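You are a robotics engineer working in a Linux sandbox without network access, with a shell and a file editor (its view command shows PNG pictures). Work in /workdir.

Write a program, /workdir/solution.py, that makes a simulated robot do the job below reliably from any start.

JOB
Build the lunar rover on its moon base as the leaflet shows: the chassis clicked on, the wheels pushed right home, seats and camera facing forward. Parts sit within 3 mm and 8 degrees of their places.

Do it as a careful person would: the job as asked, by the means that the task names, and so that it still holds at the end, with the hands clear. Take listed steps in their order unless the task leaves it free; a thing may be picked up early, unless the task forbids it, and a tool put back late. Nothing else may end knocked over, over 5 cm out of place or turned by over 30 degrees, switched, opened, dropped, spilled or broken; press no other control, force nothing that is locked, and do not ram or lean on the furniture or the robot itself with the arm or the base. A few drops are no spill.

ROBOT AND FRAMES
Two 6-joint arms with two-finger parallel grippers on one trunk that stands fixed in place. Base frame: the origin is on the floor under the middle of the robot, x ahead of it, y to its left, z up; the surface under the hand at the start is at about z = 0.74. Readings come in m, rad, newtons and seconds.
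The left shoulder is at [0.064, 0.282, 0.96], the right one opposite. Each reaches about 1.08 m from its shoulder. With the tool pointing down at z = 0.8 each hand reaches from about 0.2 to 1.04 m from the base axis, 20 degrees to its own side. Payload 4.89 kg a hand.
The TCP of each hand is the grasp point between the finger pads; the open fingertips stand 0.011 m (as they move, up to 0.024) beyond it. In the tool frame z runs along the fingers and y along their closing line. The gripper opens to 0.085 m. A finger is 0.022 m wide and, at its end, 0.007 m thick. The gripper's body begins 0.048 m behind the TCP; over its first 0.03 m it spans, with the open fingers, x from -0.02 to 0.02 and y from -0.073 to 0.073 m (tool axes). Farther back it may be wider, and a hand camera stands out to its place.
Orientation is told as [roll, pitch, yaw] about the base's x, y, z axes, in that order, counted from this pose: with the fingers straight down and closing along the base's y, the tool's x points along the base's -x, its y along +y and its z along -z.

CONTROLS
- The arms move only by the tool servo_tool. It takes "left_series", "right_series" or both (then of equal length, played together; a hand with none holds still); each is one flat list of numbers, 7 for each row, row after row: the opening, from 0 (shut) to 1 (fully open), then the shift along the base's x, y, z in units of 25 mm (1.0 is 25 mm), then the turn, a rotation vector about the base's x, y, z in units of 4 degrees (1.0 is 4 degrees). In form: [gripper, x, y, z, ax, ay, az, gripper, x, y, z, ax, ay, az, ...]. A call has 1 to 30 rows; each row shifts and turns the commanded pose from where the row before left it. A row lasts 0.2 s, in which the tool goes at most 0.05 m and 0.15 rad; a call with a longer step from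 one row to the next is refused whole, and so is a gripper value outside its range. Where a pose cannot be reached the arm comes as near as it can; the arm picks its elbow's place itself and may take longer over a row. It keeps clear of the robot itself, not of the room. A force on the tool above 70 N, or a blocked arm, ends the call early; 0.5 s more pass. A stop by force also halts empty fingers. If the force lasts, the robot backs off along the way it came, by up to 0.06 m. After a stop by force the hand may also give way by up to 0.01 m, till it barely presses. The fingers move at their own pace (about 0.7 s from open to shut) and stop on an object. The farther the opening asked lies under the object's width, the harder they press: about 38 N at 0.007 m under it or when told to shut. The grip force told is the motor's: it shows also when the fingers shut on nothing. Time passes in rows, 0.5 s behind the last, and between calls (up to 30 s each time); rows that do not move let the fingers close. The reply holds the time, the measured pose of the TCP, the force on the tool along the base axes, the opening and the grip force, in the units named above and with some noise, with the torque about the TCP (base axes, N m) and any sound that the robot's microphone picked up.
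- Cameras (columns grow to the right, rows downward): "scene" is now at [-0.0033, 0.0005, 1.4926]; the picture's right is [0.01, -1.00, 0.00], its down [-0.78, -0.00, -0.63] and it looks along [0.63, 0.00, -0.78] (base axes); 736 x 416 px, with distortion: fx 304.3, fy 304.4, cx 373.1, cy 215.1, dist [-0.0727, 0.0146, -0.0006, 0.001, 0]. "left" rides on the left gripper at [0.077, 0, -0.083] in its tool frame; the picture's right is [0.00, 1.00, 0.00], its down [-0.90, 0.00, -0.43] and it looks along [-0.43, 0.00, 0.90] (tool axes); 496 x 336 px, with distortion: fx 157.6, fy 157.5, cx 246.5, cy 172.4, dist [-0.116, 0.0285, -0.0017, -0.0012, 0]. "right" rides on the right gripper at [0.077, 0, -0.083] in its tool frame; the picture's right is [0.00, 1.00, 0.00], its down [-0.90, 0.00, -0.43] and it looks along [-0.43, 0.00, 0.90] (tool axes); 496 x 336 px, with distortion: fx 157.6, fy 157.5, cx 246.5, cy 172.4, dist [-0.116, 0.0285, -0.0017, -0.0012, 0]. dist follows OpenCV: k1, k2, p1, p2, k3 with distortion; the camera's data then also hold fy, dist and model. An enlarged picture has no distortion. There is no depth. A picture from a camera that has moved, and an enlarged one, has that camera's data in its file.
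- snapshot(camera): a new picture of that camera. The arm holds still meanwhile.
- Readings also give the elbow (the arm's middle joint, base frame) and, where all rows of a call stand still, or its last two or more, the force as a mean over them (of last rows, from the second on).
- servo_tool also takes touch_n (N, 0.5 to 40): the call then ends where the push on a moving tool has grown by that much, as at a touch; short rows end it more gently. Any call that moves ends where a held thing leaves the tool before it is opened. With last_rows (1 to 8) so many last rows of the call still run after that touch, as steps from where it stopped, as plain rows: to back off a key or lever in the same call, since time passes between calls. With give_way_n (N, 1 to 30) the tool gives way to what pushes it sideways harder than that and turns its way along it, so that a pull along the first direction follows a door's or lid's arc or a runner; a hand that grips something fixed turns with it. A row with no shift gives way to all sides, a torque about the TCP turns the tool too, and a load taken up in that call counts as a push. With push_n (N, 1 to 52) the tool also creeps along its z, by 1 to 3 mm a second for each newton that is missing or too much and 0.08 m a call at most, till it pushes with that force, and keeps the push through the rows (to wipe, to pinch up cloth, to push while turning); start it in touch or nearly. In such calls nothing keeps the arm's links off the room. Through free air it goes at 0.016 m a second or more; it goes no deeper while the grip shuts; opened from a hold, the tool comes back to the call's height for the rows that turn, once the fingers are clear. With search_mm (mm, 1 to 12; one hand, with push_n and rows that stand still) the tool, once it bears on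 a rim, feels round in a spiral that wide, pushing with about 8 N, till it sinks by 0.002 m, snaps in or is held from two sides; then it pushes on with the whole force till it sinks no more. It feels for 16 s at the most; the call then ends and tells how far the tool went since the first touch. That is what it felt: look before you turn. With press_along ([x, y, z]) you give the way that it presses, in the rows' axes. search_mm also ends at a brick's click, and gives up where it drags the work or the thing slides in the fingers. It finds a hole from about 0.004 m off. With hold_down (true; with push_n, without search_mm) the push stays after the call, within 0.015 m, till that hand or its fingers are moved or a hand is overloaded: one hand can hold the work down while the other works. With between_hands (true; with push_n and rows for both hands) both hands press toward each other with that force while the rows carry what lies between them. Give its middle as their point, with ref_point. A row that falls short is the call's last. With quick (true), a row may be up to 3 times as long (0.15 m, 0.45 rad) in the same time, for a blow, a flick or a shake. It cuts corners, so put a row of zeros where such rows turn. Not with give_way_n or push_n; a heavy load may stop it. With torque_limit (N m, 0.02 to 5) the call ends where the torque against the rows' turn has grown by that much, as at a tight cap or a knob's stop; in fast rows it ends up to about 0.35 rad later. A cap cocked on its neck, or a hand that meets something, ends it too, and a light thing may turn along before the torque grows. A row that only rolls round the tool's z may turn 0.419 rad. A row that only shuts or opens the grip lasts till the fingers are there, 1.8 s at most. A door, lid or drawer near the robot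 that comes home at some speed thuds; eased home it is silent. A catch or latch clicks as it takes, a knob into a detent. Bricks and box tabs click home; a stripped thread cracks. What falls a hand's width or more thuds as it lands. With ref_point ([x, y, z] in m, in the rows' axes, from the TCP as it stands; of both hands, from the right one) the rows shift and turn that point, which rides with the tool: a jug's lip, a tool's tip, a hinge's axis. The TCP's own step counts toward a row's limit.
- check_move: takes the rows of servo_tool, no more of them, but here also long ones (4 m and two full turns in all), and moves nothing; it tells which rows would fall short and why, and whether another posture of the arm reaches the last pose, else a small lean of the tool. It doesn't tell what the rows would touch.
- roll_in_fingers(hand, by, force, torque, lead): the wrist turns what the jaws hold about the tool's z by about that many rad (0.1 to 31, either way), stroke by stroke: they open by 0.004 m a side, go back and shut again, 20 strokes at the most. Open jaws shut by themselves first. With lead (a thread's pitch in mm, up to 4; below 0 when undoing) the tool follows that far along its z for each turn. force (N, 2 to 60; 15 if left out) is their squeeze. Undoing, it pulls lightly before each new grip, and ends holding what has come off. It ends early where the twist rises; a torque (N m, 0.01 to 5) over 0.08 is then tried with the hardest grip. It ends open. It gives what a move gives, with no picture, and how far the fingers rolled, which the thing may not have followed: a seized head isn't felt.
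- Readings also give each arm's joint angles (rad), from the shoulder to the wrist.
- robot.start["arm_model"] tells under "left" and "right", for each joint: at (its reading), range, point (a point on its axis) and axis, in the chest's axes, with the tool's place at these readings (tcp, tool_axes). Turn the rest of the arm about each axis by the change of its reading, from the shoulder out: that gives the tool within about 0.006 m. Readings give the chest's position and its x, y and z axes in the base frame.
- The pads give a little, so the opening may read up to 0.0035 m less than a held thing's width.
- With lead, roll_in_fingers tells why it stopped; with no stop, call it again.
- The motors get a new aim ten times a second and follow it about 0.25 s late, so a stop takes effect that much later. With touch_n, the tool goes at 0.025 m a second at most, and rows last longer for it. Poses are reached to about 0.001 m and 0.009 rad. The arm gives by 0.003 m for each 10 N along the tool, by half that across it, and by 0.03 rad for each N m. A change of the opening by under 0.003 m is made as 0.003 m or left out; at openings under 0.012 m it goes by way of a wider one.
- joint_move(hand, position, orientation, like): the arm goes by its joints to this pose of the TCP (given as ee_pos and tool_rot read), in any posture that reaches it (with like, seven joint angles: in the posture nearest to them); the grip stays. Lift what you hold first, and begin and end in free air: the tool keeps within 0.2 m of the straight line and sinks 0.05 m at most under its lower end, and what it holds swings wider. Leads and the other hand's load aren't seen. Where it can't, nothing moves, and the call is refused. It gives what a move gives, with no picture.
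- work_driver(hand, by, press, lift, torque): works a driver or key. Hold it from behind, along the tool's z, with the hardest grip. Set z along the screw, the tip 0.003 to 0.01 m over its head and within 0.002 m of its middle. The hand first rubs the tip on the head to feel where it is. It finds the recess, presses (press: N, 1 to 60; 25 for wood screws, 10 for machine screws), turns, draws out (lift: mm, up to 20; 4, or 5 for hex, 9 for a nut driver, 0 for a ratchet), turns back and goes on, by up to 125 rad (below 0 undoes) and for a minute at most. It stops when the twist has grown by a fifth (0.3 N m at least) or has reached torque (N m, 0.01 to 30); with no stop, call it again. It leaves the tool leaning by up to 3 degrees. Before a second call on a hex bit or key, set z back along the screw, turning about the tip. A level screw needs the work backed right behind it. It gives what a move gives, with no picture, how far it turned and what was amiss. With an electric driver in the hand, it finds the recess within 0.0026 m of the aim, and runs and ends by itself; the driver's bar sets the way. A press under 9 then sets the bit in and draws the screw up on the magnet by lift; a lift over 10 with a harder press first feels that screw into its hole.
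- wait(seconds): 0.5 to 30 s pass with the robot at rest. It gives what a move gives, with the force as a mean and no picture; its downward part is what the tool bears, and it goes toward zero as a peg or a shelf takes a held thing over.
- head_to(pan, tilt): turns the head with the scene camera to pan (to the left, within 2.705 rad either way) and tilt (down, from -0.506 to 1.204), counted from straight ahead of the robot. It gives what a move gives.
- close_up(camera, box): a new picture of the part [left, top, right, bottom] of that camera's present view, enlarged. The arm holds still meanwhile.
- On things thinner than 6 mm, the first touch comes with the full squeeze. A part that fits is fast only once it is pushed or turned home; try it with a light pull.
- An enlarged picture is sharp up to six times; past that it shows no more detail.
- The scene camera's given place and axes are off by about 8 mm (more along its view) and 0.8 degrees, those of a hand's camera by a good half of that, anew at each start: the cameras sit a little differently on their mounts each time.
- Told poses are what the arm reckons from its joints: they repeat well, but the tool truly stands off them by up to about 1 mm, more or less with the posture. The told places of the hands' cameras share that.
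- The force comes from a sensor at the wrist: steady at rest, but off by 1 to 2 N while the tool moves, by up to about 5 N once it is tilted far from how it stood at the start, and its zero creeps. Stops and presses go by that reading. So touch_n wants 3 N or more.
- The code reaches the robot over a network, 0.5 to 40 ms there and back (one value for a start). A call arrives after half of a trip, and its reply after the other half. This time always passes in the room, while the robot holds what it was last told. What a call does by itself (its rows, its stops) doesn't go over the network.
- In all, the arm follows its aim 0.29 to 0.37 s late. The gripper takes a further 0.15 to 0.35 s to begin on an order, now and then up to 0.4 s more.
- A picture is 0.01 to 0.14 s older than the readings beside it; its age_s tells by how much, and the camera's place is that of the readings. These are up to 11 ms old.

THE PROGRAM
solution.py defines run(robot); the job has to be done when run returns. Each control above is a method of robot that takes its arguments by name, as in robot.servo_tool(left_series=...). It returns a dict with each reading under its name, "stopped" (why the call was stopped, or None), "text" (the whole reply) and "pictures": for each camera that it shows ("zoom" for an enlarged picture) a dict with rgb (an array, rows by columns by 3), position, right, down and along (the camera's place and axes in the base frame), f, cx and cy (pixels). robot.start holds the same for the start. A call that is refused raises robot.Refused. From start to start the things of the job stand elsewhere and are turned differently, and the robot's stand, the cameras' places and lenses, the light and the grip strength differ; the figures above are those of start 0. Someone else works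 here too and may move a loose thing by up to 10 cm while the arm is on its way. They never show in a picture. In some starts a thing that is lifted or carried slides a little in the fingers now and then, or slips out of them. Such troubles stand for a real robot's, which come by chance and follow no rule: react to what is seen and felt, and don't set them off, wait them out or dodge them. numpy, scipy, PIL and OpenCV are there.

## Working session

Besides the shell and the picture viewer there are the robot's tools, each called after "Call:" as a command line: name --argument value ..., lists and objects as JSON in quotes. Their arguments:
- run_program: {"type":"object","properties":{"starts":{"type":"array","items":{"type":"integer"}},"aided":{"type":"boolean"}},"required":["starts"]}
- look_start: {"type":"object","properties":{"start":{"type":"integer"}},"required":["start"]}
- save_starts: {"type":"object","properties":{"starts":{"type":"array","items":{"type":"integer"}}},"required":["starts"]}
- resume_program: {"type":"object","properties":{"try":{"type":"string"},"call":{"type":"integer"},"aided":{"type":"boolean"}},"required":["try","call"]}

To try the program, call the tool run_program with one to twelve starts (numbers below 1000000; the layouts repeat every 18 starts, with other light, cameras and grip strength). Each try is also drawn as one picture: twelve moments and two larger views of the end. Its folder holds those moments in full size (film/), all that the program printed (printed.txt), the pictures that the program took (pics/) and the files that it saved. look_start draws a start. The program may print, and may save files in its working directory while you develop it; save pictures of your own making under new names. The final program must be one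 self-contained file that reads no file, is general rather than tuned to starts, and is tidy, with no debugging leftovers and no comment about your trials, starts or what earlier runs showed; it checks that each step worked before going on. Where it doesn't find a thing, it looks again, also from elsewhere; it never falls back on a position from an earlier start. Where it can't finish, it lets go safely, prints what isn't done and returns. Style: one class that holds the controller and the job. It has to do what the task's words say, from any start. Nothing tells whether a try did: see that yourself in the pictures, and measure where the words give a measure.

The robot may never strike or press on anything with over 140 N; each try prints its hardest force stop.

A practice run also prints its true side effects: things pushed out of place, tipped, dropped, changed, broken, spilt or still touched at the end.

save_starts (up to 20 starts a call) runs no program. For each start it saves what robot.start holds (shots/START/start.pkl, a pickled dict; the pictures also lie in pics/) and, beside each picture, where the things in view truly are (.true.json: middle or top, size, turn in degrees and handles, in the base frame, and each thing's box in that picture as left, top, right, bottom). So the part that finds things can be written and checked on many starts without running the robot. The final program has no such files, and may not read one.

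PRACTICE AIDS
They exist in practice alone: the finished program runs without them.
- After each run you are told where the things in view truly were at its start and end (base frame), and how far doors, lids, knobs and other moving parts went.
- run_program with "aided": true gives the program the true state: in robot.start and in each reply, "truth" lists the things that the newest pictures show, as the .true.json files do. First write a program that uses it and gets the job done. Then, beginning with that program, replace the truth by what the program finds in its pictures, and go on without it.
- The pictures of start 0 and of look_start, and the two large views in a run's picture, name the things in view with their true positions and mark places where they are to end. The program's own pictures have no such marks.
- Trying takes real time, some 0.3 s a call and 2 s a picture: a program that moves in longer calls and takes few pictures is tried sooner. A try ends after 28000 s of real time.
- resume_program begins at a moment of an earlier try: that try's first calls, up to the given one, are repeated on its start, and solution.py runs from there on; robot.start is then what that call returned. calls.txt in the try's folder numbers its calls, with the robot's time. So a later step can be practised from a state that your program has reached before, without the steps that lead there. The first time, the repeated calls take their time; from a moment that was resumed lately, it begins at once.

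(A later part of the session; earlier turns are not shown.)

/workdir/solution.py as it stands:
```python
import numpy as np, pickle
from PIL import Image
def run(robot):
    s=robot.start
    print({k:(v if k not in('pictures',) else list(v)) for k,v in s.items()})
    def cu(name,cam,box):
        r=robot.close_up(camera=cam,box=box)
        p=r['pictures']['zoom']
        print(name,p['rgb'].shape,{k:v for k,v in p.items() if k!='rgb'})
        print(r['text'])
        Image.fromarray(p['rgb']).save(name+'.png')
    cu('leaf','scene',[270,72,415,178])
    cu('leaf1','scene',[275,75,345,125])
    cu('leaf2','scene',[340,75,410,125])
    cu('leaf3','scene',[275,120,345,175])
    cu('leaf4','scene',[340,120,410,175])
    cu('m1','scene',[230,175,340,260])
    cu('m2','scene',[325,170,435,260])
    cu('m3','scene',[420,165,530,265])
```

View /workdir/runs/001_start0/leaf.png

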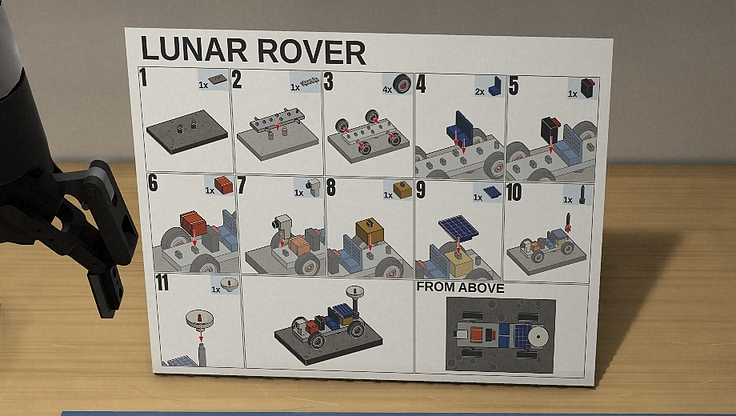

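View /workdir/runs/001_start0/leaf1.png

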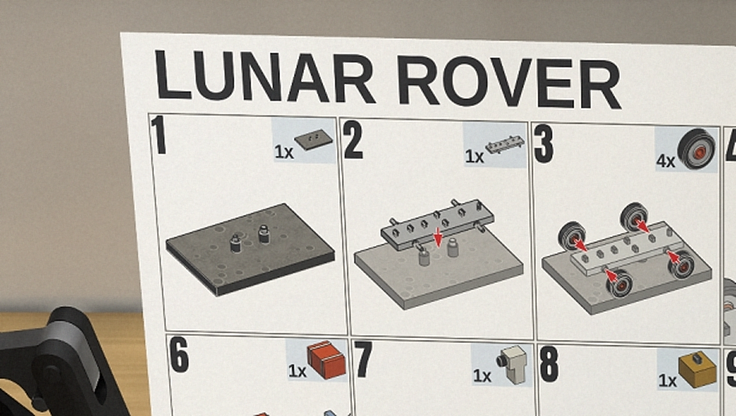

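View /workdir/runs/001_start0/leaf4.png

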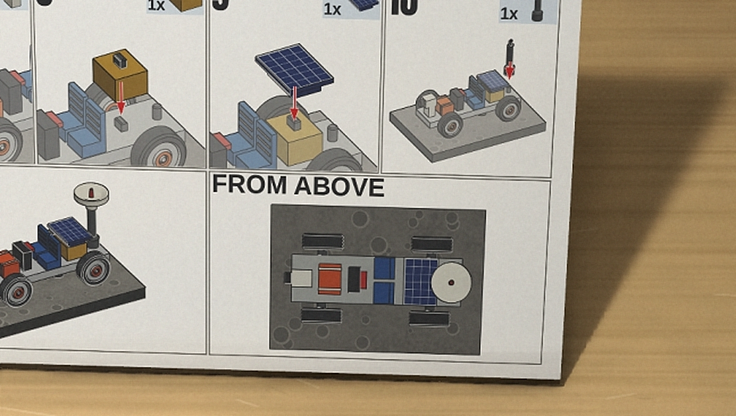

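View /workdir/runs/001_start0/m1.png

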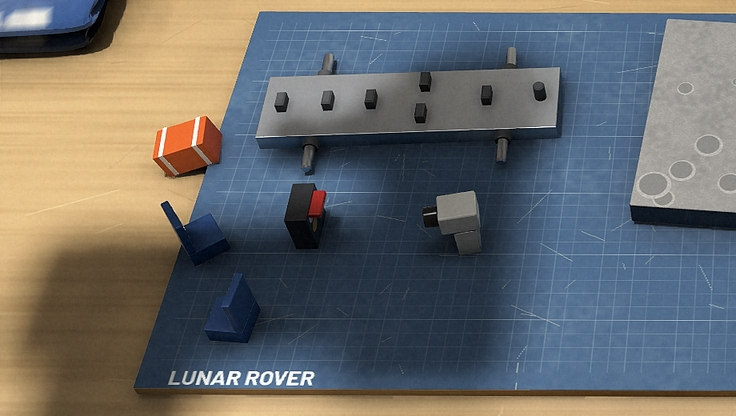

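View /workdir/runs/001_start0/m2.png

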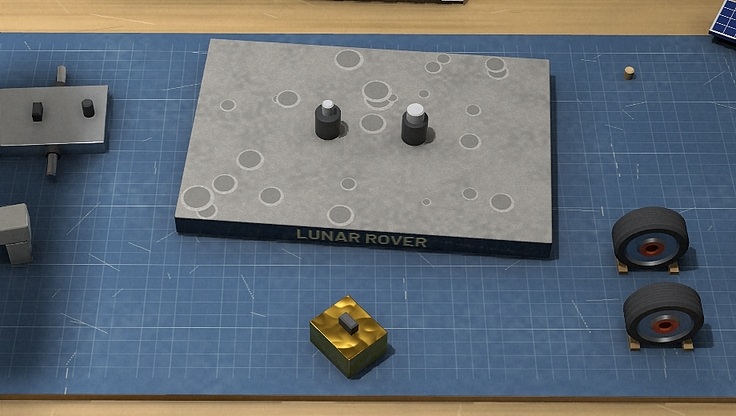

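View /workdir/runs/001_start0/m3.png

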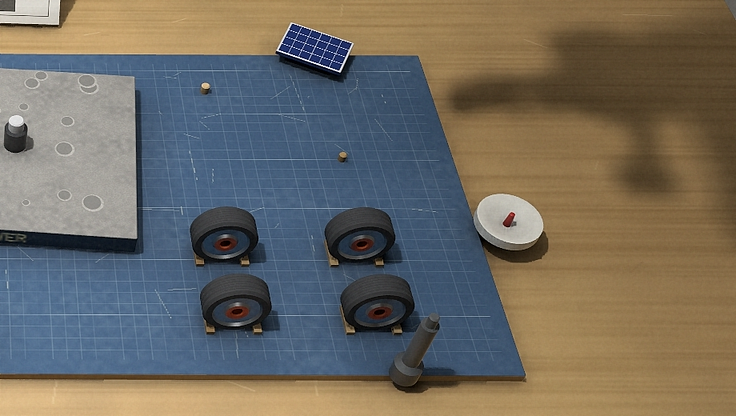

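View /workdir/runs/001_start0/leaf2.png

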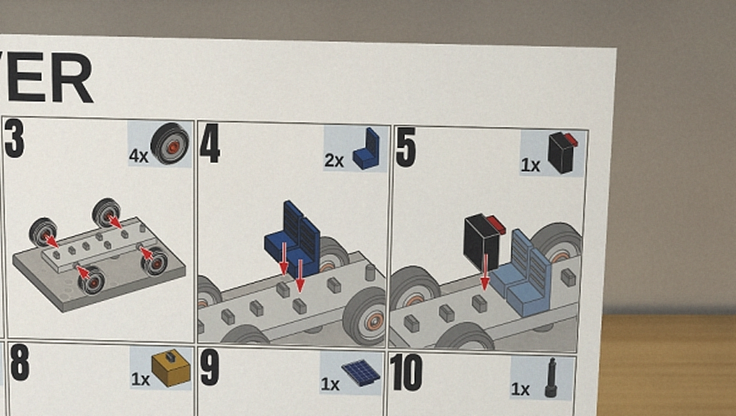

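View /workdir/runs/001_start0/leaf3.png

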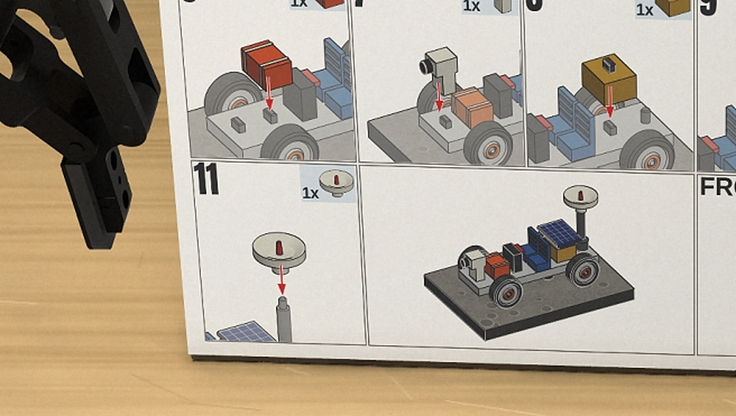

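```bash
cd /workdir; cat > /tmp/a.py <<'EOF'
import json,pickle,numpy as np
from PIL import Image
ims=[]
for s in range(18):
    t=json.load(open(f'shots/{s}/pics/000_scene.true.json'))['things']
    st=pickle.load(open(f'shots/{s}/start.pkl','rb'))
    print('---',s,st['left_ee_pos'],st['right_ee_pos'],st['chest position'],st['head pan, tilt'])
    print('  '+'; '.join(f"{x['name'].split()[-1]} {x['centre'][0]:.3f},{x['centre'][1]:.3f},{x['foot_top_z'][0]:.3f} y{x['yaw']:.0f}"+(f" T{x['tilt']}" if x['tilt'] and 'wheel' not in x['name'] else '') for x in t))
    im=Image.fromarray(st['pictures']['scene']['rgb']).crop((190,60,560,300))
    ims.append(im)
W,H=ims[0].size
for k in range(2):
    M=Image.new('RGB',(W*3,H*3))
    for i in range(9): M.paste(ims[k*9+i],((i%3)*W,(i//3)*H))
    M.resize((int(W*3*1.4),int(H*3*1.4)),Image.LANCZOS).save(f'/tmp/m{k}.png')
sz={}
for s in range(18):
    for x in json.load(open(f'shots/{s}/pics/000_scene.true.json'))['things']:
        sz.setdefault(x['name'],set()).add(tuple(x['size']))
print(sz)
EOF
python3 /tmp/a.py
```

```text
--- 0 [0.6058, 0.304, 1.0107] [0.6807, -0.3342, 0.9969] [-0.0001, -0.0002, 0.96] [0.005, 0.89]
  base 0.651,-0.018,0.748 y-95; wheel 0.497,-0.198,0.747 y-90; wheel 0.557,-0.198,0.747 y-90; wheel 0.497,-0.298,0.747 y-90; wheel 0.557,-0.298,0.747 y-90; seat 0.558,0.384,0.748 y127; seat 0.497,0.350,0.748 y-95; console 0.570,0.315,0.748 y-88; chest 0.635,0.414,0.740 y-170 T15; camera 0.561,0.223,0.748 y-78; block 0.488,-0.002,0.748 y-49; roof 0.767,-0.307,0.748 y-28; mast 0.453,-0.314,0.748 y7; dish 0.579,-0.418,0.740 y-30; chassis 0.672,0.270,0.748 y-87; leaflet 0.915,0.114,0.740 y-92
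--- 1 [0.5343, 0.1699, 1.028] [0.5412, -0.2873, 1.0092] [0.0002, -0.0, 0.96] [-0.031, 0.829]
  base 0.672,-0.072,0.748 y170; wheel 0.550,-0.307,0.747 y-90; wheel 0.610,-0.307,0.747 y-90; wheel 0.550,-0.407,0.747 y-90; wheel 0.610,-0.407,0.747 y-90; seat 0.593,0.236,0.748 y-10; seat 0.515,0.285,0.748 y31; console 0.649,0.136,0.748 y-4; chest 0.594,0.291,0.748 y121; camera 0.634,0.088,0.748 y106; block 0.580,0.073,0.748 y-119; roof 0.691,-0.342,0.748 y14; mast 0.581,-0.211,0.748 y-143; dish 0.822,-0.398,0.748 y111; chassis 0.788,0.205,0.748 y-10; board 0.665,-0.108,0.740 y-90
--- 2 [0.5919, 0.2165, 1.0897] [0.7105, -0.3356, 1.0097] [0.0, 0.0002, 0.96] [-0.056, 0.869]
  base 0.641,-0.052,0.748 y-175; wheel 0.532,-0.207,0.747 y-91; wheel 0.592,-0.209,0.747 y-91; wheel 0.529,-0.307,0.747 y-91; wheel 0.589,-0.309,0.747 y-91; seat 0.608,0.370,0.748 y-115; seat 0.514,0.334,0.748 y21; console 0.607,0.261,0.748 y-101; chest 0.546,0.390,0.748 y-53; camera 0.624,0.144,0.748 y89; block 0.492,0.249,0.740 y111 T19; roof 0.703,-0.364,0.748 y25; mast 0.807,0.096,0.748 y-155; dish 0.492,-0.355,0.748 y-174; chassis 0.729,0.272,0.748 y96; board 0.651,-0.011,0.740 y-91
--- 3 [0.6308, 0.296, 1.0626] [0.5323, -0.178, 1.0739] [0.0001, -0.0002, 0.9599] [0.066, 0.88]
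  base 0.669,0.058,0.748 y-101; wheel 0.495,-0.154,0.747 y-90; wheel 0.555,-0.153,0.747 y-90; wheel 0.496,-0.254,0.747 y-90; wheel 0.556,-0.253,0.747 y-90; seat 0.630,0.482,0.740 y-176 T90; seat 0.463,0.482,0.740 y-55 T90; console 0.576,0.456,0.740 y-144 T20; chest 0.532,0.328,0.748 y-132; camera 0.546,0.242,0.748 y-84; block 0.492,-0.056,0.748 y-107; roof 0.568,-0.326,0.748 y-106; mast 0.728,-0.227,0.748 y-90; dish 0.675,-0.353,0.748 y-169; chassis 0.667,0.316,0.748 y-87; board 0.609,0.046,0.740 y-90
--- 4 [0.5361, 0.2801, 1.0777] [0.552, -0.0975, 1.0847] [-0.0001, -0.0001, 0.9599] [0.099, 0.867]
  base 0.632,0.100,0.748 y-90; wheel 0.497,-0.098,0.747 y-90; wheel 0.557,-0.098,0.747 y-90; wheel 0.497,-0.198,0.747 y-90; wheel 0.557,-0.198,0.747 y-90; seat 0.548,0.421,0.748 y-84; seat 0.467,0.488,0.748 y158; console 0.518,0.324,0.748 y-45; chest 0.552,0.507,0.740 y-21 T18; camera 0.573,0.283,0.748 y-108; block 0.467,0.040,0.748 y123; roof 0.605,-0.278,0.748 y-84; mast 0.633,-0.160,0.748 y-82; dish 0.644,-0.096,0.748 y128; chassis 0.748,0.398,0.748 y-13; board 0.612,0.100,0.740 y-90
--- 5 [0.5012, 0.3243, 1.0849] [0.5456, -0.1281, 1.0506] [-0.0, -0.0001, 0.9599] [0.159, 0.92]
  base 0.567,0.063,0.748 y-92; wheel 0.426,-0.131,0.747 y-92; wheel 0.486,-0.133,0.747 y-92; wheel 0.423,-0.231,0.747 y-92; wheel 0.483,-0.233,0.747 y-92; seat 0.502,0.450,0.748 y174; seat 0.451,0.386,0.748 y1; console 0.512,0.375,0.748 y72; chest 0.458,0.337,0.748 y62; camera 0.507,0.285,0.748 y-14; block 0.707,0.341,0.748 y-172; roof 0.407,0.043,0.748 y66; mast 0.447,-0.054,0.748 y-92; dish 0.677,-0.146,0.748 y173; chassis 0.615,0.332,0.748 y-89; board 0.547,0.064,0.740 y-92
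--- 6 [0.5034, 0.2488, 1.0627] [0.5463, -0.124, 1.0823] [0.0, -0.0001, 0.96] [0.026, 0.864]
  base 0.654,0.034,0.748 y-90; wheel 0.520,-0.165,0.747 y-90; wheel 0.580,-0.165,0.747 y-90; wheel 0.521,-0.265,0.747 y-90; wheel 0.581,-0.265,0.747 y-90; seat 0.570,0.379,0.748 y125; seat 0.539,0.436,0.748 y-80; console 0.658,0.329,0.748 y28; chest 0.618,0.442,0.740 y-179 T20; camera 0.611,0.253,0.748 y157; block 0.776,0.155,0.748 y-7; roof 0.522,-0.012,0.748 y-132; mast 0.718,-0.134,0.748 y14; dish 0.737,-0.305,0.748 y-134; chassis 0.757,0.361,0.748 y86; board 0.634,0.034,0.740 y-90
--- 7 [0.649, 0.2752, 1.0348] [0.726, -0.3319, 0.996] [-0.0001, -0.0, 0.9599] [-0.026, 0.867]
  base 0.682,0.000,0.748 y-90; wheel 0.547,-0.198,0.747 y-90; wheel 0.607,-0.198,0.747 y-90; wheel 0.547,-0.298,0.747 y-90; wheel 0.607,-0.298,0.747 y-90; seat 0.590,0.299,0.748 y83; seat 0.566,0.376,0.748 y-81; console 0.642,0.425,0.733 y48 T73; chest 0.512,0.301,0.748 y-86; camera 0.643,0.215,0.748 y-134; block 0.540,0.061,0.748 y178; roof 0.752,-0.200,0.748 y125; mast 0.664,-0.347,0.748 y7; dish 0.494,-0.374,0.740 y100; chassis 0.743,0.267,0.748 y-87; board 0.662,0.000,0.740 y-90
--- 8 [0.5242, 0.1982, 1.0773] [0.6959, -0.3479, 1.0477] [-0.0001, 0.0001, 0.9599] [-0.202, 0.955]
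  base 0.582,-0.050,0.748 y-90; wheel 0.447,-0.248,0.747 y-90; wheel 0.507,-0.248,0.747 y-90; wheel 0.447,-0.348,0.747 y-90; wheel 0.507,-0.348,0.747 y-90; seat 0.483,0.300,0.748 y-105; seat 0.423,0.302,0.748 y31; console 0.513,0.348,0.748 y-2; chest 0.463,0.213,0.748 y25; camera 0.499,0.159,0.748 y-141; block 0.390,0.114,0.740 y-93 T17; roof 0.714,-0.308,0.748 y-175; mast 0.710,-0.106,0.748 y52; dish 0.473,-0.480,0.721 y-151 T46; chassis 0.622,0.220,0.748 y-87; leaflet 0.888,-0.091,0.740 y-83
--- 9 [0.6673, 0.1899, 1.0447] [0.6441, -0.39, 1.0498] [0.0, 0.0, 0.9599] [-0.197, 0.913]
  base 0.693,-0.028,0.748 y-89; wheel 0.497,-0.299,0.747 y-90; wheel 0.557,-0.299,0.747 y-90; wheel 0.497,-0.399,0.747 y-90; wheel 0.557,-0.399,0.747 y-90; seat 0.643,0.276,0.748 y74; seat 0.467,0.316,0.740 y-108; console 0.548,0.227,0.748 y42; chest 0.468,0.235,0.748 y-29; camera 0.516,0.118,0.748 y12; block 0.516,0.023,0.748 y137; roof 0.646,-0.241,0.748 y-177; mast 0.822,-0.384,0.731 y92 T95; dish 0.691,-0.497,0.748 y-115; chassis 0.706,0.187,0.748 y-179; board 0.612,-0.100,0.740 y-90
--- 10 [0.7047, 0.3169, 1.0258] [0.4986, -0.2561, 1.0801] [0.0002, -0.0001, 0.9599] [-0.211, 0.888]
  base 0.665,-0.020,0.748 y7; wheel 0.535,-0.274,0.747 y-89; wheel 0.594,-0.273,0.747 y-89; wheel 0.536,-0.374,0.747 y-89; wheel 0.596,-0.373,0.747 y-89; seat 0.608,0.273,0.748 y-54; seat 0.551,0.302,0.748 y55; console 0.545,0.246,0.748 y-32; chest 0.627,0.310,0.748 y131; camera 0.584,0.122,0.748 y-83; block 0.489,0.208,0.748 y-22; roof 0.492,-0.415,0.748 y164; mast 0.528,-0.196,0.748 y-96; dish 0.731,-0.486,0.728 y-130 T26; chassis 0.766,0.245,0.748 y-158; t-shirt 0.887,0.490,0.761 y-89
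--- 11 [0.5971, 0.1931, 1.0819] [0.5735, -0.2847, 1.0424] [-0.0001, -0.0001, 0.9601] [0.0, 0.822]
  base 0.732,-0.050,0.748 y-90; wheel 0.597,-0.249,0.747 y-90; wheel 0.657,-0.249,0.747 y-90; wheel 0.597,-0.349,0.747 y-90; wheel 0.657,-0.349,0.747 y-90; seat 0.643,0.294,0.748 y175; seat 0.583,0.293,0.748 y-62; console 0.583,0.383,0.740 y83 T90; chest 0.611,0.237,0.748 y45; camera 0.662,0.143,0.748 y15; block 0.857,0.044,0.748 y-28; roof 0.541,-0.240,0.737 y-170 T18; mast 0.751,-0.415,0.748 y-5; dish 0.599,-0.439,0.748 y-135; chassis 0.772,0.220,0.748 y-87; board 0.712,-0.050,0.740 y-90
--- 12 [0.5874, 0.3406, 1.0827] [0.5847, -0.135, 1.0682] [0.0001, -0.0001, 0.9598] [0.023, 0.805]
  base 0.732,0.094,0.748 y170; wheel 0.597,-0.149,0.747 y-90; wheel 0.657,-0.149,0.747 y-90; wheel 0.597,-0.249,0.747 y-90; wheel 0.657,-0.249,0.747 y-90; seat 0.637,0.474,0.740 y172 T90; seat 0.584,0.449,0.748 y-165; console 0.696,0.310,0.748 y-55; chest 0.570,0.342,0.748 y149; camera 0.651,0.246,0.748 y-84; block 0.565,0.244,0.748 y176; roof 0.689,-0.070,0.748 y-130; mast 0.538,-0.328,0.740 y-172; dish 0.836,-0.223,0.748 y154; chassis 0.781,0.417,0.748 y-173; board 0.712,0.050,0.740 y-90
--- 13 [0.5401, 0.265, 1.009] [0.5948, -0.1626, 1.0623] [0.0002, 0.0002, 0.96] [0.04, 0.888]
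  base 0.632,0.050,0.748 y-90; wheel 0.497,-0.149,0.747 y-90; wheel 0.557,-0.149,0.747 y-90; wheel 0.497,-0.249,0.747 y-90; wheel 0.557,-0.249,0.747 y-90; seat 0.567,0.400,0.748 y-82; seat 0.496,0.360,0.748 y88; console 0.503,0.319,0.748 y170; chest 0.568,0.449,0.748 y37; camera 0.576,0.221,0.748 y-4; block 0.443,0.058,0.740 y-98 T19; roof 0.756,-0.220,0.748 y-160; mast 0.750,-0.140,0.748 y-73; dish 0.613,-0.270,0.748 y-149; chassis 0.672,0.320,0.748 y-87; board 0.612,0.050,0.740 y-90
--- 14 [0.6645, 0.3249, 1.0176] [0.6461, -0.2537, 1.0678] [0.0, -0.0, 0.9601] [-0.01, 0.946]
  base 0.582,0.000,0.748 y-90; wheel 0.447,-0.199,0.747 y-90; wheel 0.507,-0.199,0.747 y-90; wheel 0.447,-0.299,0.747 y-90; wheel 0.507,-0.299,0.747 y-90; seat 0.505,0.415,0.740 y-146 T25; seat 0.476,0.362,0.748 y-2; console 0.480,0.283,0.748 y-21; chest 0.453,0.416,0.740 y149 T13; camera 0.539,0.152,0.748 y-4; block 0.472,0.156,0.748 y85; roof 0.395,0.047,0.737 y-33 T17; mast 0.593,-0.288,0.748 y-180; dish 0.541,-0.412,0.728 y131 T26; chassis 0.632,0.303,0.748 y67; leaflet 0.881,-0.070,0.740 y-82
--- 15 [0.5999, 0.3251, 1.0061] [0.5253, -0.1955, 1.0459] [0.0, -0.0, 0.9602] [-0.11, 0.969]
  base 0.557,-0.032,0.748 y81; wheel 0.397,-0.249,0.747 y-90; wheel 0.457,-0.249,0.747 y-90; wheel 0.397,-0.349,0.747 y-90; wheel 0.457,-0.349,0.747 y-90; seat 0.448,0.367,0.740 y-31; seat 0.394,0.334,0.748 y-32; console 0.512,0.352,0.748 y104; chest 0.446,0.218,0.748 y-1; camera 0.450,0.172,0.748 y-10; block 0.396,0.105,0.748 y7; roof 0.639,-0.360,0.748 y52; mast 0.382,-0.047,0.748 y-55; dish 0.334,-0.175,0.740 y-60; chassis 0.572,0.220,0.748 y-87; board 0.512,-0.050,0.740 y-90
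--- 16 [0.5999, 0.3244, 1.047] [0.5741, -0.2243, 1.073] [0.0, -0.0001, 0.9602] [0.056, 0.909]
  base 0.633,0.034,0.748 y-90; wheel 0.498,-0.165,0.747 y-90; wheel 0.558,-0.165,0.747 y-90; wheel 0.499,-0.265,0.747 y-90; wheel 0.559,-0.265,0.747 y-90; seat 0.567,0.384,0.748 y-82; seat 0.506,0.449,0.740 y-107; console 0.566,0.451,0.740 y-91 T90; chest 0.488,0.327,0.748 y-56; camera 0.555,0.206,0.748 y-128; block 0.439,0.131,0.740 y-46 T13; roof 0.535,-0.337,0.748 y-179; mast 0.472,-0.340,0.748 y6; dish 0.618,-0.240,0.748 y146; chassis 0.672,0.304,0.748 y-87; board 0.613,0.034,0.740 y-90
--- 17 [0.6069, 0.1855, 1.0772] [0.5992, -0.407, 1.0996] [0.0001, -0.0002, 0.9599] [-0.059, 0.881]
  base 0.672,-0.114,0.748 y-91; wheel 0.533,-0.310,0.747 y-91; wheel 0.593,-0.312,0.747 y-91; wheel 0.531,-0.410,0.747 y-91; wheel 0.591,-0.412,0.747 y-91; seat 0.573,0.316,0.740 y-136 T90; seat 0.556,0.220,0.748 y-78; console 0.589,0.140,0.748 y7; chest 0.611,0.230,0.748 y109; camera 0.595,0.084,0.748 y-85; block 0.512,-0.030,0.748 y97; roof 0.504,-0.505,0.748 y114; mast 0.787,-0.379,0.748 y-138; dish 0.768,-0.473,0.748 y-89; chassis 0.717,0.155,0.748 y-88
{'moon base': {(0.25, 0.17, 0.048)}, 'rover wheel': {(0.048, 0.048, 0.018)}, 'rover seat': {(0.024, 0.025, 0.039)}, 'control console': {(0.022, 0.03, 0.03)}, 'sample chest': {(0.026, 0.036, 0.02)}, 'rover camera': {(0.033, 0.02, 0.038)}, 'battery block': {(0.032, 0.038, 0.03)}, 'solar roof': {(0.04, 0.056, 0.014)}, 'aerial mast': {(0.02, 0.02, 0.072)}, 'aerial dish': {(0.048, 0.048, 0.031)}, 'rover chassis': {(0.2, 0.105, 0.024)}, 'rover leaflet': {(0.42, 0.193, 0.265)}, 'rover board': {(0.8, 0.32, 0.016)}, 'folded blue t-shirt': {(0.189, 0.229, 0.021)}}
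```

View /tmp/m0.png

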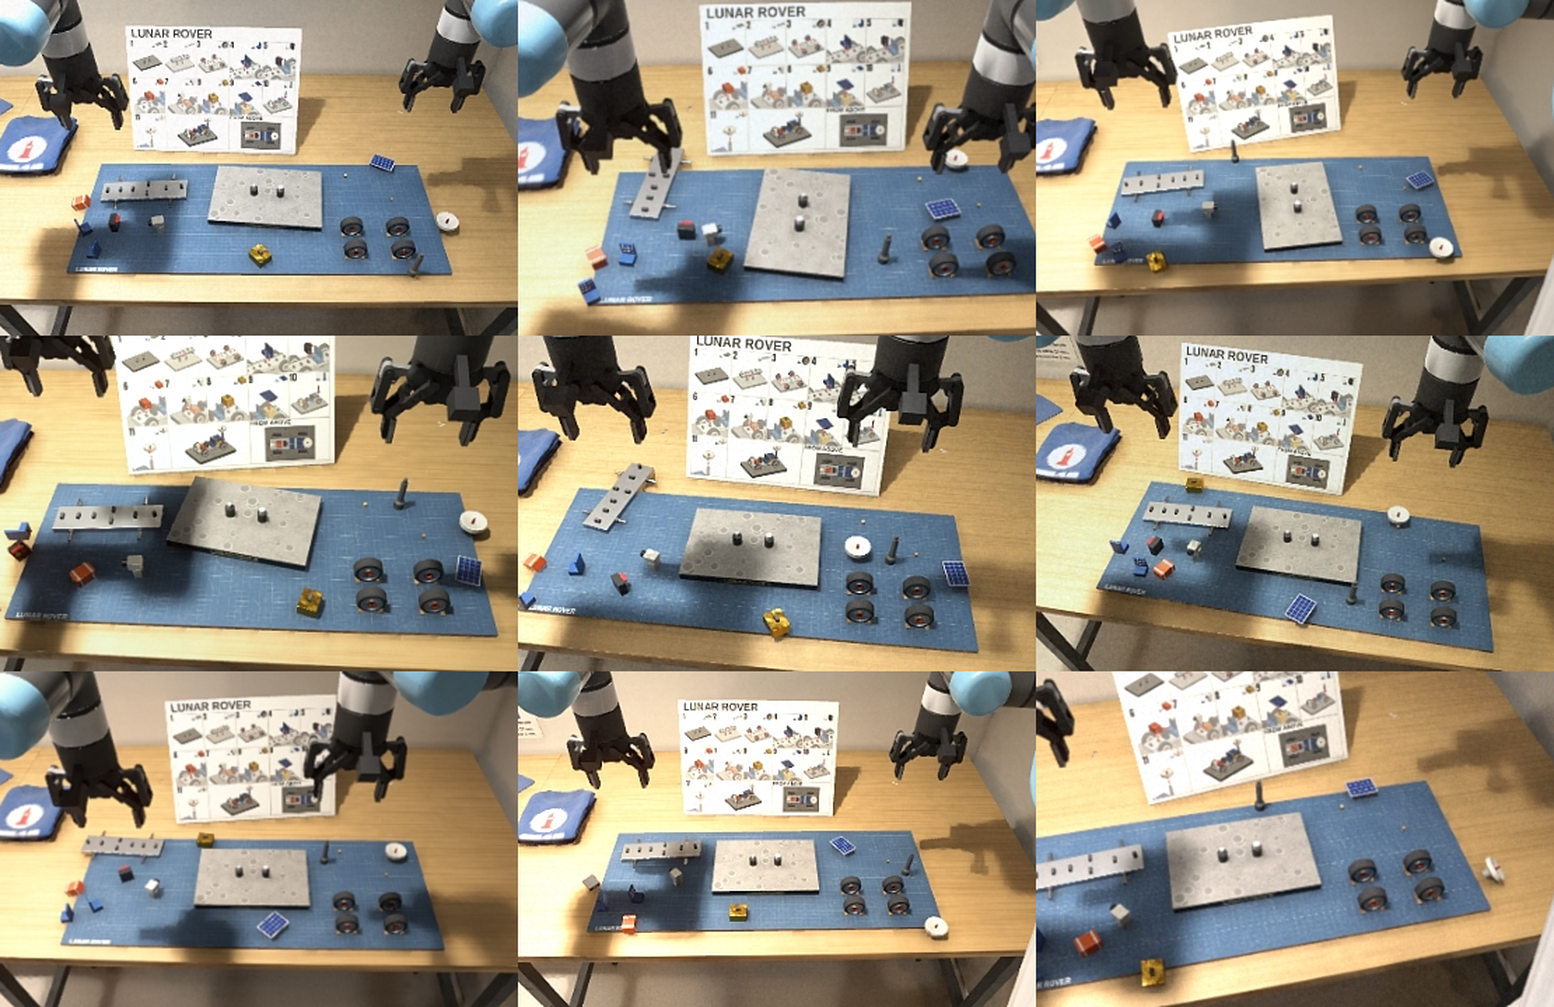

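View /tmp/m1.png

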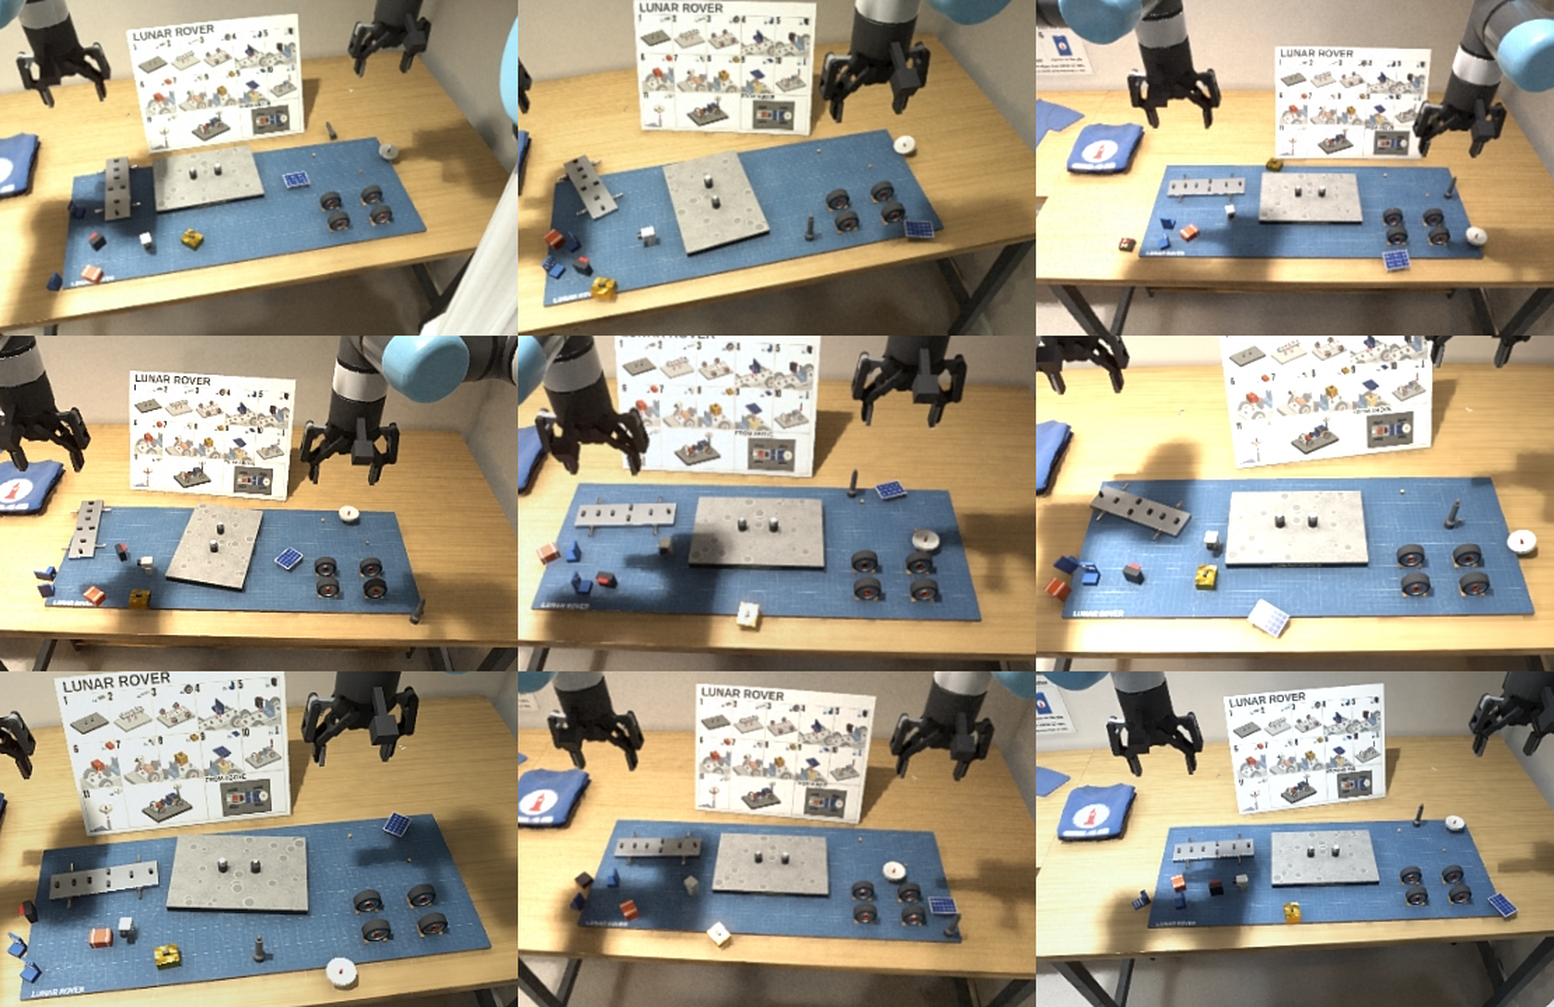

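Call:
save_starts --starts '[18,19,20,21,25,27,36,39,1000,1001,1002,1003]'

```text
shots/18: start.pkl, pics/000_scene.true.json, pics/000_right.true.json, pics/000_left.true.json
shots/19: start.pkl, pics/000_scene.true.json, pics/000_right.true.json, pics/000_left.true.json
shots/20: start.pkl, pics/000_scene.true.json, pics/000_right.true.json, pics/000_left.true.json
shots/21: start.pkl, pics/000_scene.true.json, pics/000_right.true.json, pics/000_left.true.json
shots/25: start.pkl, pics/000_scene.true.json, pics/000_right.true.json, pics/000_left.true.json
shots/27: start.pkl, pics/000_scene.true.json, pics/000_right.true.json, pics/000_left.true.json
shots/36: start.pkl, pics/000_scene.true.json, pics/000_right.true.json, pics/000_left.true.json
shots/39: start.pkl, pics/000_scene.true.json, pics/000_right.true.json, pics/000_left.true.json
shots/1000: start.pkl, pics/000_scene.true.json, pics/000_right.true.json, pics/000_left.true.json
shots/1001: start.pkl, pics/000_scene.true.json, pics/000_right.true.json, pics/000_left.true.json
shots/1002: start.pkl, pics/000_scene.true.json, pics/000_right.true.json, pics/000_left.true.json
shots/1003: start.pkl, pics/000_scene.true.json, pics/000_right.true.json, pics/000_left.true.json
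```

```bash
mkdir -p /workdir/dev; cd /workdir; cat > dev/xlib.py <<'EOF'
import numpy as np, pickle, time, cv2
from scipy.spatial.transform import Rotation as Rot
R0=np.diag([-1.,1.,-1.])
def rz(a): return Rot.from_rotvec([0,0,a]).as_matrix()
def rv(v): return Rot.from_rotvec(v).as_matrix()
def down(yaw_deg,pitch=0,roll=0): return Rot.from_euler('xyz',[roll,pitch,yaw_deg],degrees=True).as_matrix()@R0
class X:
    def __init__(s,robot):
        s.r=robot; s.last=robot.start; s.grip={h:min(1,robot.start[h+'_width']/0.085) for h in('left','right')}; s.shots=[]
        s.truth=robot.start.get('truth')
    def pose(s,h):
        return np.array(s.last[h+'_ee_pos']), Rot.from_euler('xyz',s.last[h+'_tool_rot']).as_matrix()@R0
    def servo(s,h,rows,**kw):
        t0=time.time()
        r=s.r.servo_tool(**{h+'_series':[float(x) for x in np.ravel(rows)]},**kw)
        s.last=r; s.dt=time.time()-t0
        if r.get('truth'): s.truth=r['truth']
        if r['stopped']: print('STOP',r['stopped'])
        return r
    def move(s,h,p=None,R=None,g=None,step=0.04,astep=0.13,d=None,**kw):
        p0,Rc=s.pose(h)
        if g is not None: s.grip[h]=g
        if d is not None: p=p0+np.array(d)
        dp=np.zeros(3) if p is None else np.array(p)-p0
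        w=np.zeros(3) if R is None else Rot.from_matrix(R@Rc.T).as_rotvec()
        n=int(max(1,np.ceil(np.linalg.norm(dp)/step),np.ceil(np.linalg.norm(w)/astep)))
        row=[s.grip[h],*(dp/n/0.025),*(np.degrees(w)/n/4)]
        while n>0:
            r=s.servo(h,[row]*min(n,30),**kw); n-=30
            if r['stopped']: break
        return r
    def show(s,h,tag=''):
        r=s.last
        print(tag,'t',r['t'],'p',r[h+'_ee_pos'],'rot',r[h+'_tool_rot'],'F',r[h+'_ft_force'],'T',r[h+'_ft_torque'],'w',r[h+'_width'],r[h+'_finger_force'], [l for l in r['text'].split('\n') if not l.startswith(('t:','left_','right_','chest','head'))])
    def campose(s,h):
        p,R=s.pose(h)
        C=np.array([[0,1,0],[-0.903,0,-0.43],[-0.43,0,0.903]]).T
        return p+R@np.array([0.077,0,-0.083]),R@C
    def zoom(s,h,P,k=6,tag=''):
        c,C=s.campose(h); q=C.T@(np.array(P)-c); x,y=q[:2]/q[2]; r2=x*x+y*y; d=1-0.116*r2+0.0285*r2*r2
        u,v=246.5+157.6*x*d,172.4+157.5*y*d
        w,hh=248/k,168/k
        u=np.clip(u,w,496-w); v=np.clip(v,hh,336-hh)
        return s.cu(h,[u-w,v-hh,u+w,v+hh],tag)
    def cu(s,h,box,tag=''):
        t0=time.time()
        r=s.r.close_up(camera=h,box=[int(round(b)) for b in box]); s.dt=time.time()-t0
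        p=r['pictures']['zoom']; s.shots.append(dict(p,cam=h,tag=tag,state={k:v for k,v in s.last.items() if k not in('pictures','text')},truth=r.get('truth')))
        if r.get('truth'): s.truth=r['truth']
        return r
    def snap(s,h,tag=''):
        r=s.r.snapshot(camera=h); p=r['pictures'][h]
        s.shots.append(dict(p,cam=h,tag=tag,state={k:v for k,v in s.last.items() if k not in('pictures','text')},truth=r.get('truth')))
        if r.get('truth'): s.truth=r['truth']
        return r
    def view(s,h,P,az,el,dist,off=12):
        """camera looks at P along azimuth az, el degrees under the horizon"""
        R=down(az,-(90-el-25.5+off))
        dirn=np.array([np.cos(np.radians(az))*np.cos(np.radians(el)),np.sin(np.radians(az))*np.cos(np.radians(el)),-np.sin(np.radians(el))])
        c=np.array(P)-dirn*dist
        return s.move(h,c-R@np.array([0.077,0,-0.083]),R)
    def T(s,name,k=0): return [t for t in s.truth if name in t['name']][k]
    def save(s): pickle.dump(s.shots,open('shots.pkl','wb'))
EOF
cat dev/xlib.py - > solution.py <<'EOF'
def run(robot):
    x=X(robot)
    T0=x.truth
    def C(n,k=0): return np.array([t for t in T0 if n in t['name']][k]['centre'])
    r=x.view('left',C('seat'),0,80,0.2); print(x.dt,list(r),list(r.get('pictures',{}))); print(r['text'])
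    r=x.zoom('left',C('seat'),6,'seat'); print(x.dt,list(r),r['text'],r['pictures']['zoom']['rgb'].shape)
    r=x.snap('left'); print(list(r),r['text'])
    for n,h,k in [('seat','left',6),('console','left',6),('camera','left',6),('chest','left',6),('chassis','left',2.3),('battery','right',6),('wheel','right',5),('mast','right',4),('dish','right',5),('roof','right',5),('base','right',2)]:
        for az,el in [(-50,50),(0,88),(50,50)]:
            x.view(h,C(n),az,el,0.22); x.show(h,n)
            x.zoom(h,C(n),k*1.15 if k<6 else 7,n)
        if n=='chassis': x.move('left',[0.55,0.4,1.0],down(0))
    x.save()
EOF
```

```text
(no output)
```

Call:
run_program --starts '[0]' --aided true

```text
start 0: the program ran to its end; ended at 96 s after 70 calls; force stops 0; side effects: none; picture: runs/004_start0/film.png
truly, at the start (base frame, m): moon base middle [0.651, -0.018, 0.772], turned -95.0 degrees; rover wheel middle [0.497, -0.198, 0.772], turned -90.0 degrees; rover wheel middle [0.557, -0.198, 0.772], turned -90.0 degrees; rover wheel middle [0.497, -0.298, 0.772], turned -90.0 degrees; rover wheel middle [0.557, -0.298, 0.772], turned -90.0 degrees; rover seat middle [0.558, 0.384, 0.767], turned 127.0 degrees; rover seat middle [0.497, 0.35, 0.767], turned -95.0 degrees; control console middle [0.57, 0.315, 0.763], turned -88.0 degrees; sample chest middle [0.635, 0.414, 0.755], turned -170.0 degrees; rover camera middle [0.561, 0.223, 0.767], turned -78.0 degrees; battery block middle [0.488, -0.002, 0.763], turned -49.0 degrees; solar roof middle [0.767, -0.307, 0.755], turned -28.0 degrees; aerial mast middle [0.453, -0.314, 0.784], turned 7.0 degrees; aerial dish middle [0.579, -0.418, 0.755], turned -30.0 degrees; rover chassis middle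 [0.672, 0.27, 0.76], turned -87.0 degrees; rover leaflet middle [0.915, 0.114, 0.873], turned -92.0 degrees
truly, at the end (base frame, m): moon base middle [0.651, -0.018, 0.772], turned -95.0 degrees; rover wheel middle [0.497, -0.198, 0.772], turned -90.0 degrees; rover wheel middle [0.557, -0.198, 0.772], turned -90.0 degrees; rover wheel middle [0.497, -0.298, 0.772], turned -90.0 degrees; rover wheel middle [0.557, -0.298, 0.772], turned -90.0 degrees; rover seat middle [0.558, 0.384, 0.767], turned 127.0 degrees; rover seat middle [0.497, 0.35, 0.767], turned -95.0 degrees; control console middle [0.57, 0.315, 0.763], turned -88.0 degrees; sample chest middle [0.635, 0.414, 0.755], turned -170.0 degrees; rover camera middle [0.561, 0.223, 0.767], turned -78.0 degrees; battery block middle [0.488, -0.002, 0.763], turned -49.0 degrees; aerial mast middle [0.453, -0.314, 0.784], turned 7.0 degrees; aerial dish middle [0.579, -0.418, 0.755], turned -30.0 degrees; rover chassis middle [0.672, 0.27, 0.76], turned -87.0 degrees; rover board middle [0.612, 0.0, 0.748], turned -90.0 degrees; rover leaflet middle [0.915, 0.114, 0.873], turned -92.0 degrees
e tool's z of: [2.793, -3.142]"]
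wheel t 61.8 p [0.4743, -0.2255, 0.8999] rot [-0.005, -0.461, 0.876] F [-0.1, -0.5, 1.4] T [0.01, 0.02, 0.02] w 0.0853 0.1 ["right joints allow a turn about the tool's z of: [3.84, -2.094]"]
mast t 65.3 p [0.4307, -0.2869, 0.9128] rot [0.006, -0.471, -0.871] F [-0.5, 0.5, -0.4] T [-0.08, -0.08, -0.05] w 0.0853 0.2 ["right joints allow a turn about the tool's z of: [1.92, -4.014]"]
mast t 67.8 p [0.5046, -0.3139, 0.9072] rot [0.002, 0.208, 0.0] F [0.4, 0.1, -0.4] T [-0.06, 0.05, 0.05] w 0.0853 0.1 ["right joints allow a turn about the tool's z of: [2.967, -2.967]"]
mast t 70.3 p [0.4305, -0.3408, 0.9128] rot [-0.005, -0.466, 0.871] F [-0.4, -0.6, 1.3] T [0.03, -0.01, -0.01] w 0.0853 0.1 ["right joints allow a turn about the tool's z of: [4.363, -1.745]"]
dish t 73.8 p [0.5562, -0.3914, 0.8831] rot [0.003, -0.464, -0.878] F [0.1, 0.7, 0.3] T [-0.06, 0.01, -0.07] w 0.0853 0.1 ["right joints allow a turn about the tool's z of: [2.269, -3.665]"]
dish t 76.3 p [0.6299, -0.4179, 0.8784] rot [0.003, 0.2, 0.002] F [0.4, 0.2, 0.0] T [-0.07, 0.07, 0.03] w 0.0853 0.1 ["right joints allow a turn about the tool's z of: [3.142, -2.793]"]
dish t 78.8 p [0.5562, -0.4453, 0.8843] rot [-0.007, -0.464, 0.874] F [0.1, -0.5, 0.8] T [0.05, 0.04, 0.02] w 0.0853 0.2 ["right joints allow a turn about the tool's z of: [4.363, -1.571]"]
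roof t 82.3 p [0.7434, -0.2801, 0.8841] rot [0.004, -0.457, -0.878] F [0.3, 0.5, -0.5] T [-0.08, 0.01, -0.07] w 0.0853 0.1 ["right joints allow a turn about the tool's z of: [2.094, -4.014]"]
roof t 84.9 p [0.8182, -0.3066, 0.8779] rot [0.0, 0.199, 0.0] F [0.7, 0.2, 0.1] T [-0.05, 0.08, 0.02] w 0.0853 0.0 ["right joints allow a turn about the tool's z of: [2.967, -2.967]"]
roof t 87.4 p [0.7441, -0.3348, 0.8829] rot [-0.003, -0.462, 0.876] F [-0.3, -0.6, 1.2] T [0.02, -0.02, 0.02] w 0.0853 0.1 ["right joints allow a turn about the tool's z of: [4.014, -1.92]"]
base t 90.9 p [0.6283, 0.0094, 0.9018] rot [0.003, -0.462, -0.871] F [-0.1, 0.2, -0.1] T [-0.03, -0.01, -0.02] w 0.0853 0.0 ["right joints allow a turn about the tool's z of: [1.571, -4.538]"]
base t 93.4 p [0.7022, -0.0176, 0.8958] rot [0.0, 0.199, -0.002] F [0.2, 0.3, -0.3] T [-0.07, 0.04, 0.03] w 0.0853 0.0 ["right joints allow a turn about the tool's z of: [2.618, -3.316]"]
base t 95.9 p [0.6284, -0.0454, 0.9002] rot [0.0, -0.462, 0.874] F [-0.3, -0.8, 1.5] T [0.04, 0.01, 0.03] w 0.0853 0.1 ["right joints allow a turn about the tool's z of: [3.491, -2.443]"]
```

```bash
cd /workdir; head -c 3000 runs/004_start0/printed.txt; cat > dev/mont.py <<'EOF'
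import sys,pickle,numpy as np
from PIL import Image
def mont(ims,cols,out,scale=1):
    W=max(i.shape[1] for i in ims);H=max(i.shape[0] for i in ims)
    rows=(len(ims)+cols-1)//cols
    M=Image.new('RGB',(W*cols,H*rows))
    for k,i in enumerate(ims): M.paste(Image.fromarray(i),((k%cols)*W,(k//cols)*H))
    if scale!=1: M=M.resize((int(M.width*scale),int(M.height*scale)),Image.LANCZOS)
    M.save(out)
if __name__=='__main__':
    sh=pickle.load(open(sys.argv[1],'rb'))
    idx=eval(sys.argv[2]); mont([sh[i]['rgb'] for i in idx],int(sys.argv[3]),sys.argv[4],float(sys.argv[5]) if len(sys.argv)>5 else 1)
EOF
python3 dev/mont.py runs/004_start0/shots.pkl "range(2,14)" 3 /tmp/a.png; python3 dev/mont.py runs/004_start0/shots.pkl "range(14,26)" 3 /tmp/b.png;  python3 dev/mont.py runs/004_start0/shots.pkl "range(26,35)" 3 /tmp/c.png
```

```text
0.5514051914215088 ['stopped', 'text', 't', 'left_ee_pos', 'left_tool_rot', 'left_ft_force', 'left_ft_torque', 'left_width', 'left_finger_force', 'left_joint angles', 'left_elbow', 'right_ee_pos', 'right_tool_rot', 'right_ft_force', 'right_ft_torque', 'right_width', 'right_finger_force', 'right_joint angles', 'right_elbow', "left joints allow a turn about the tool's z of", 'chest position', 'chest axes', 'head pan, tilt', 'truth', 'pictures'] []
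t: 1.5
left_ee_pos: [0.5951, 0.3839, 0.8763]
left_tool_rot: [-0.002, 0.06, 0.0]
left_ft_force: [-0.1, 0.1, -0.3]
left_ft_torque: [-0.01, -0.02, 0.03]
left_width: 0.0853
left_finger_force: 0.0
left_joint angles: [-0.182, 0.3, 0.0, 1.936, 2.178, 1.58, -0.18]
left_elbow: [0.1848, 0.436, 1.3662]
right_ee_pos: [0.6806, -0.3344, 0.9969]
right_tool_rot: [0.0, 0.0, 0.002]
right_ft_force: [0.3, 0.3, 0.6]
right_ft_torque: [-0.05, 0.04, 0.0]
right_width: 0.0853
right_finger_force: 0.1
right_joint angles: [-0.079, 0.335, 0.0, 1.555, 1.89, 1.571, -0.08]
right_elbow: [0.2, -0.4241, 1.361]
left joints allow a turn about the tool's z of: [2.793, -3.142]
chest position: [-0.0001, -0.0002, 0.96]
chest axes: [[1.0, 0.0, -0.0001], [0.0, 1.0, 0.0], [0.0001, 0.0, 1.0]]
head pan, tilt: [0.005, 0.89]
0.48503708839416504 ['stopped', 'text', '5.74 times; it has an f, cx and cy of its own', 'truth', 'pictures'] 5.74 times; it has an f, cx and cy of its own (331, 496, 3)
['stopped', 'text', 'taken', 'truth', 'pictures'] taken
seat t 3.8 p [0.5354, 0.4114, 0.8957] rot [0.0, -0.464, -0.873] F [0.4, -0.8, -0.1] T [0.11, 0.06, 0.01] w 0.0853 0.1 ["left joints allow a turn about the tool's z of: [1.571, -4.363]"]
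seat t 6.3 p [0.6089, 0.384, 0.8909] rot [0.005, 0.199, 0.0] F [-0.6, -0.3, 0.3] T [0.01, -0.09, 0.0] w 0.0853 0.1 ["left joints allow a turn about the tool's z of: [2.793, -3.142]"]
seat t 8.8 p [0.5349, 0.3567, 0.8949] rot [0.0, -0.459, 0.874] F [-0.5, 0.6, -1.2] T [0.03, -0.07, -0.06] w 0.0853 0.0 ["left joints allow a turn about the tool's z of: [3.84, -2.094]"]
console t 12.3 p [0.5473, 0.3433, 0.892] rot [-0.002, -0.464, -0.878] F [1.2, -0.5, 0.2] T [0.04, 0.17, -0.02] w 0.0853 0.0 ["left joints allow a turn about the tool's z of: [1.745, -4.189]"]
console t 14.8 p [0.6215, 0.3147, 0.8864] rot [0.002, 0.203, 0.0] F [-0.8, 0.1, -0.1] T [-0.02, -0.1, 0.0] w 0.0853 0.0 ["left joints allow a turn about the tool's z of: [2.967, -2.967]"]
console t 17.3 p [0.5468, 0.2879, 0.8921] rot [-0.005, -0.466, 0.876] F [-0.8, 0.6, -1.0] T [-0.01, -0.09, -0.06] w 0.0853 0.1 ["left joints allow a turn about the tool's z of: [4.014, -1.92]"]
camera t 20.9 p [0.5382, 0.2496, 0.8965] rot [0.0, -0.463, -0.871] F [1.2, -0.6, 0.0] T [0.06, 0.19, -0.03] w 0.0853 0.0 ["left joints allow a turn about the tool's z of: [2.094, -3.84]"]
camera t 23.4 p [0.6118, 0.2228, 0.8899] rot [0.0, 0.202, -0.007] F [-0.5, 0.3, -0.3] T [-0.05, -0.07, 0.02] w 0.0853 0.0 ["left joints allow a turn about the tool's z of: [3.142, -2.967]"]
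camera t 25.9 p [0.538, 0.195
```

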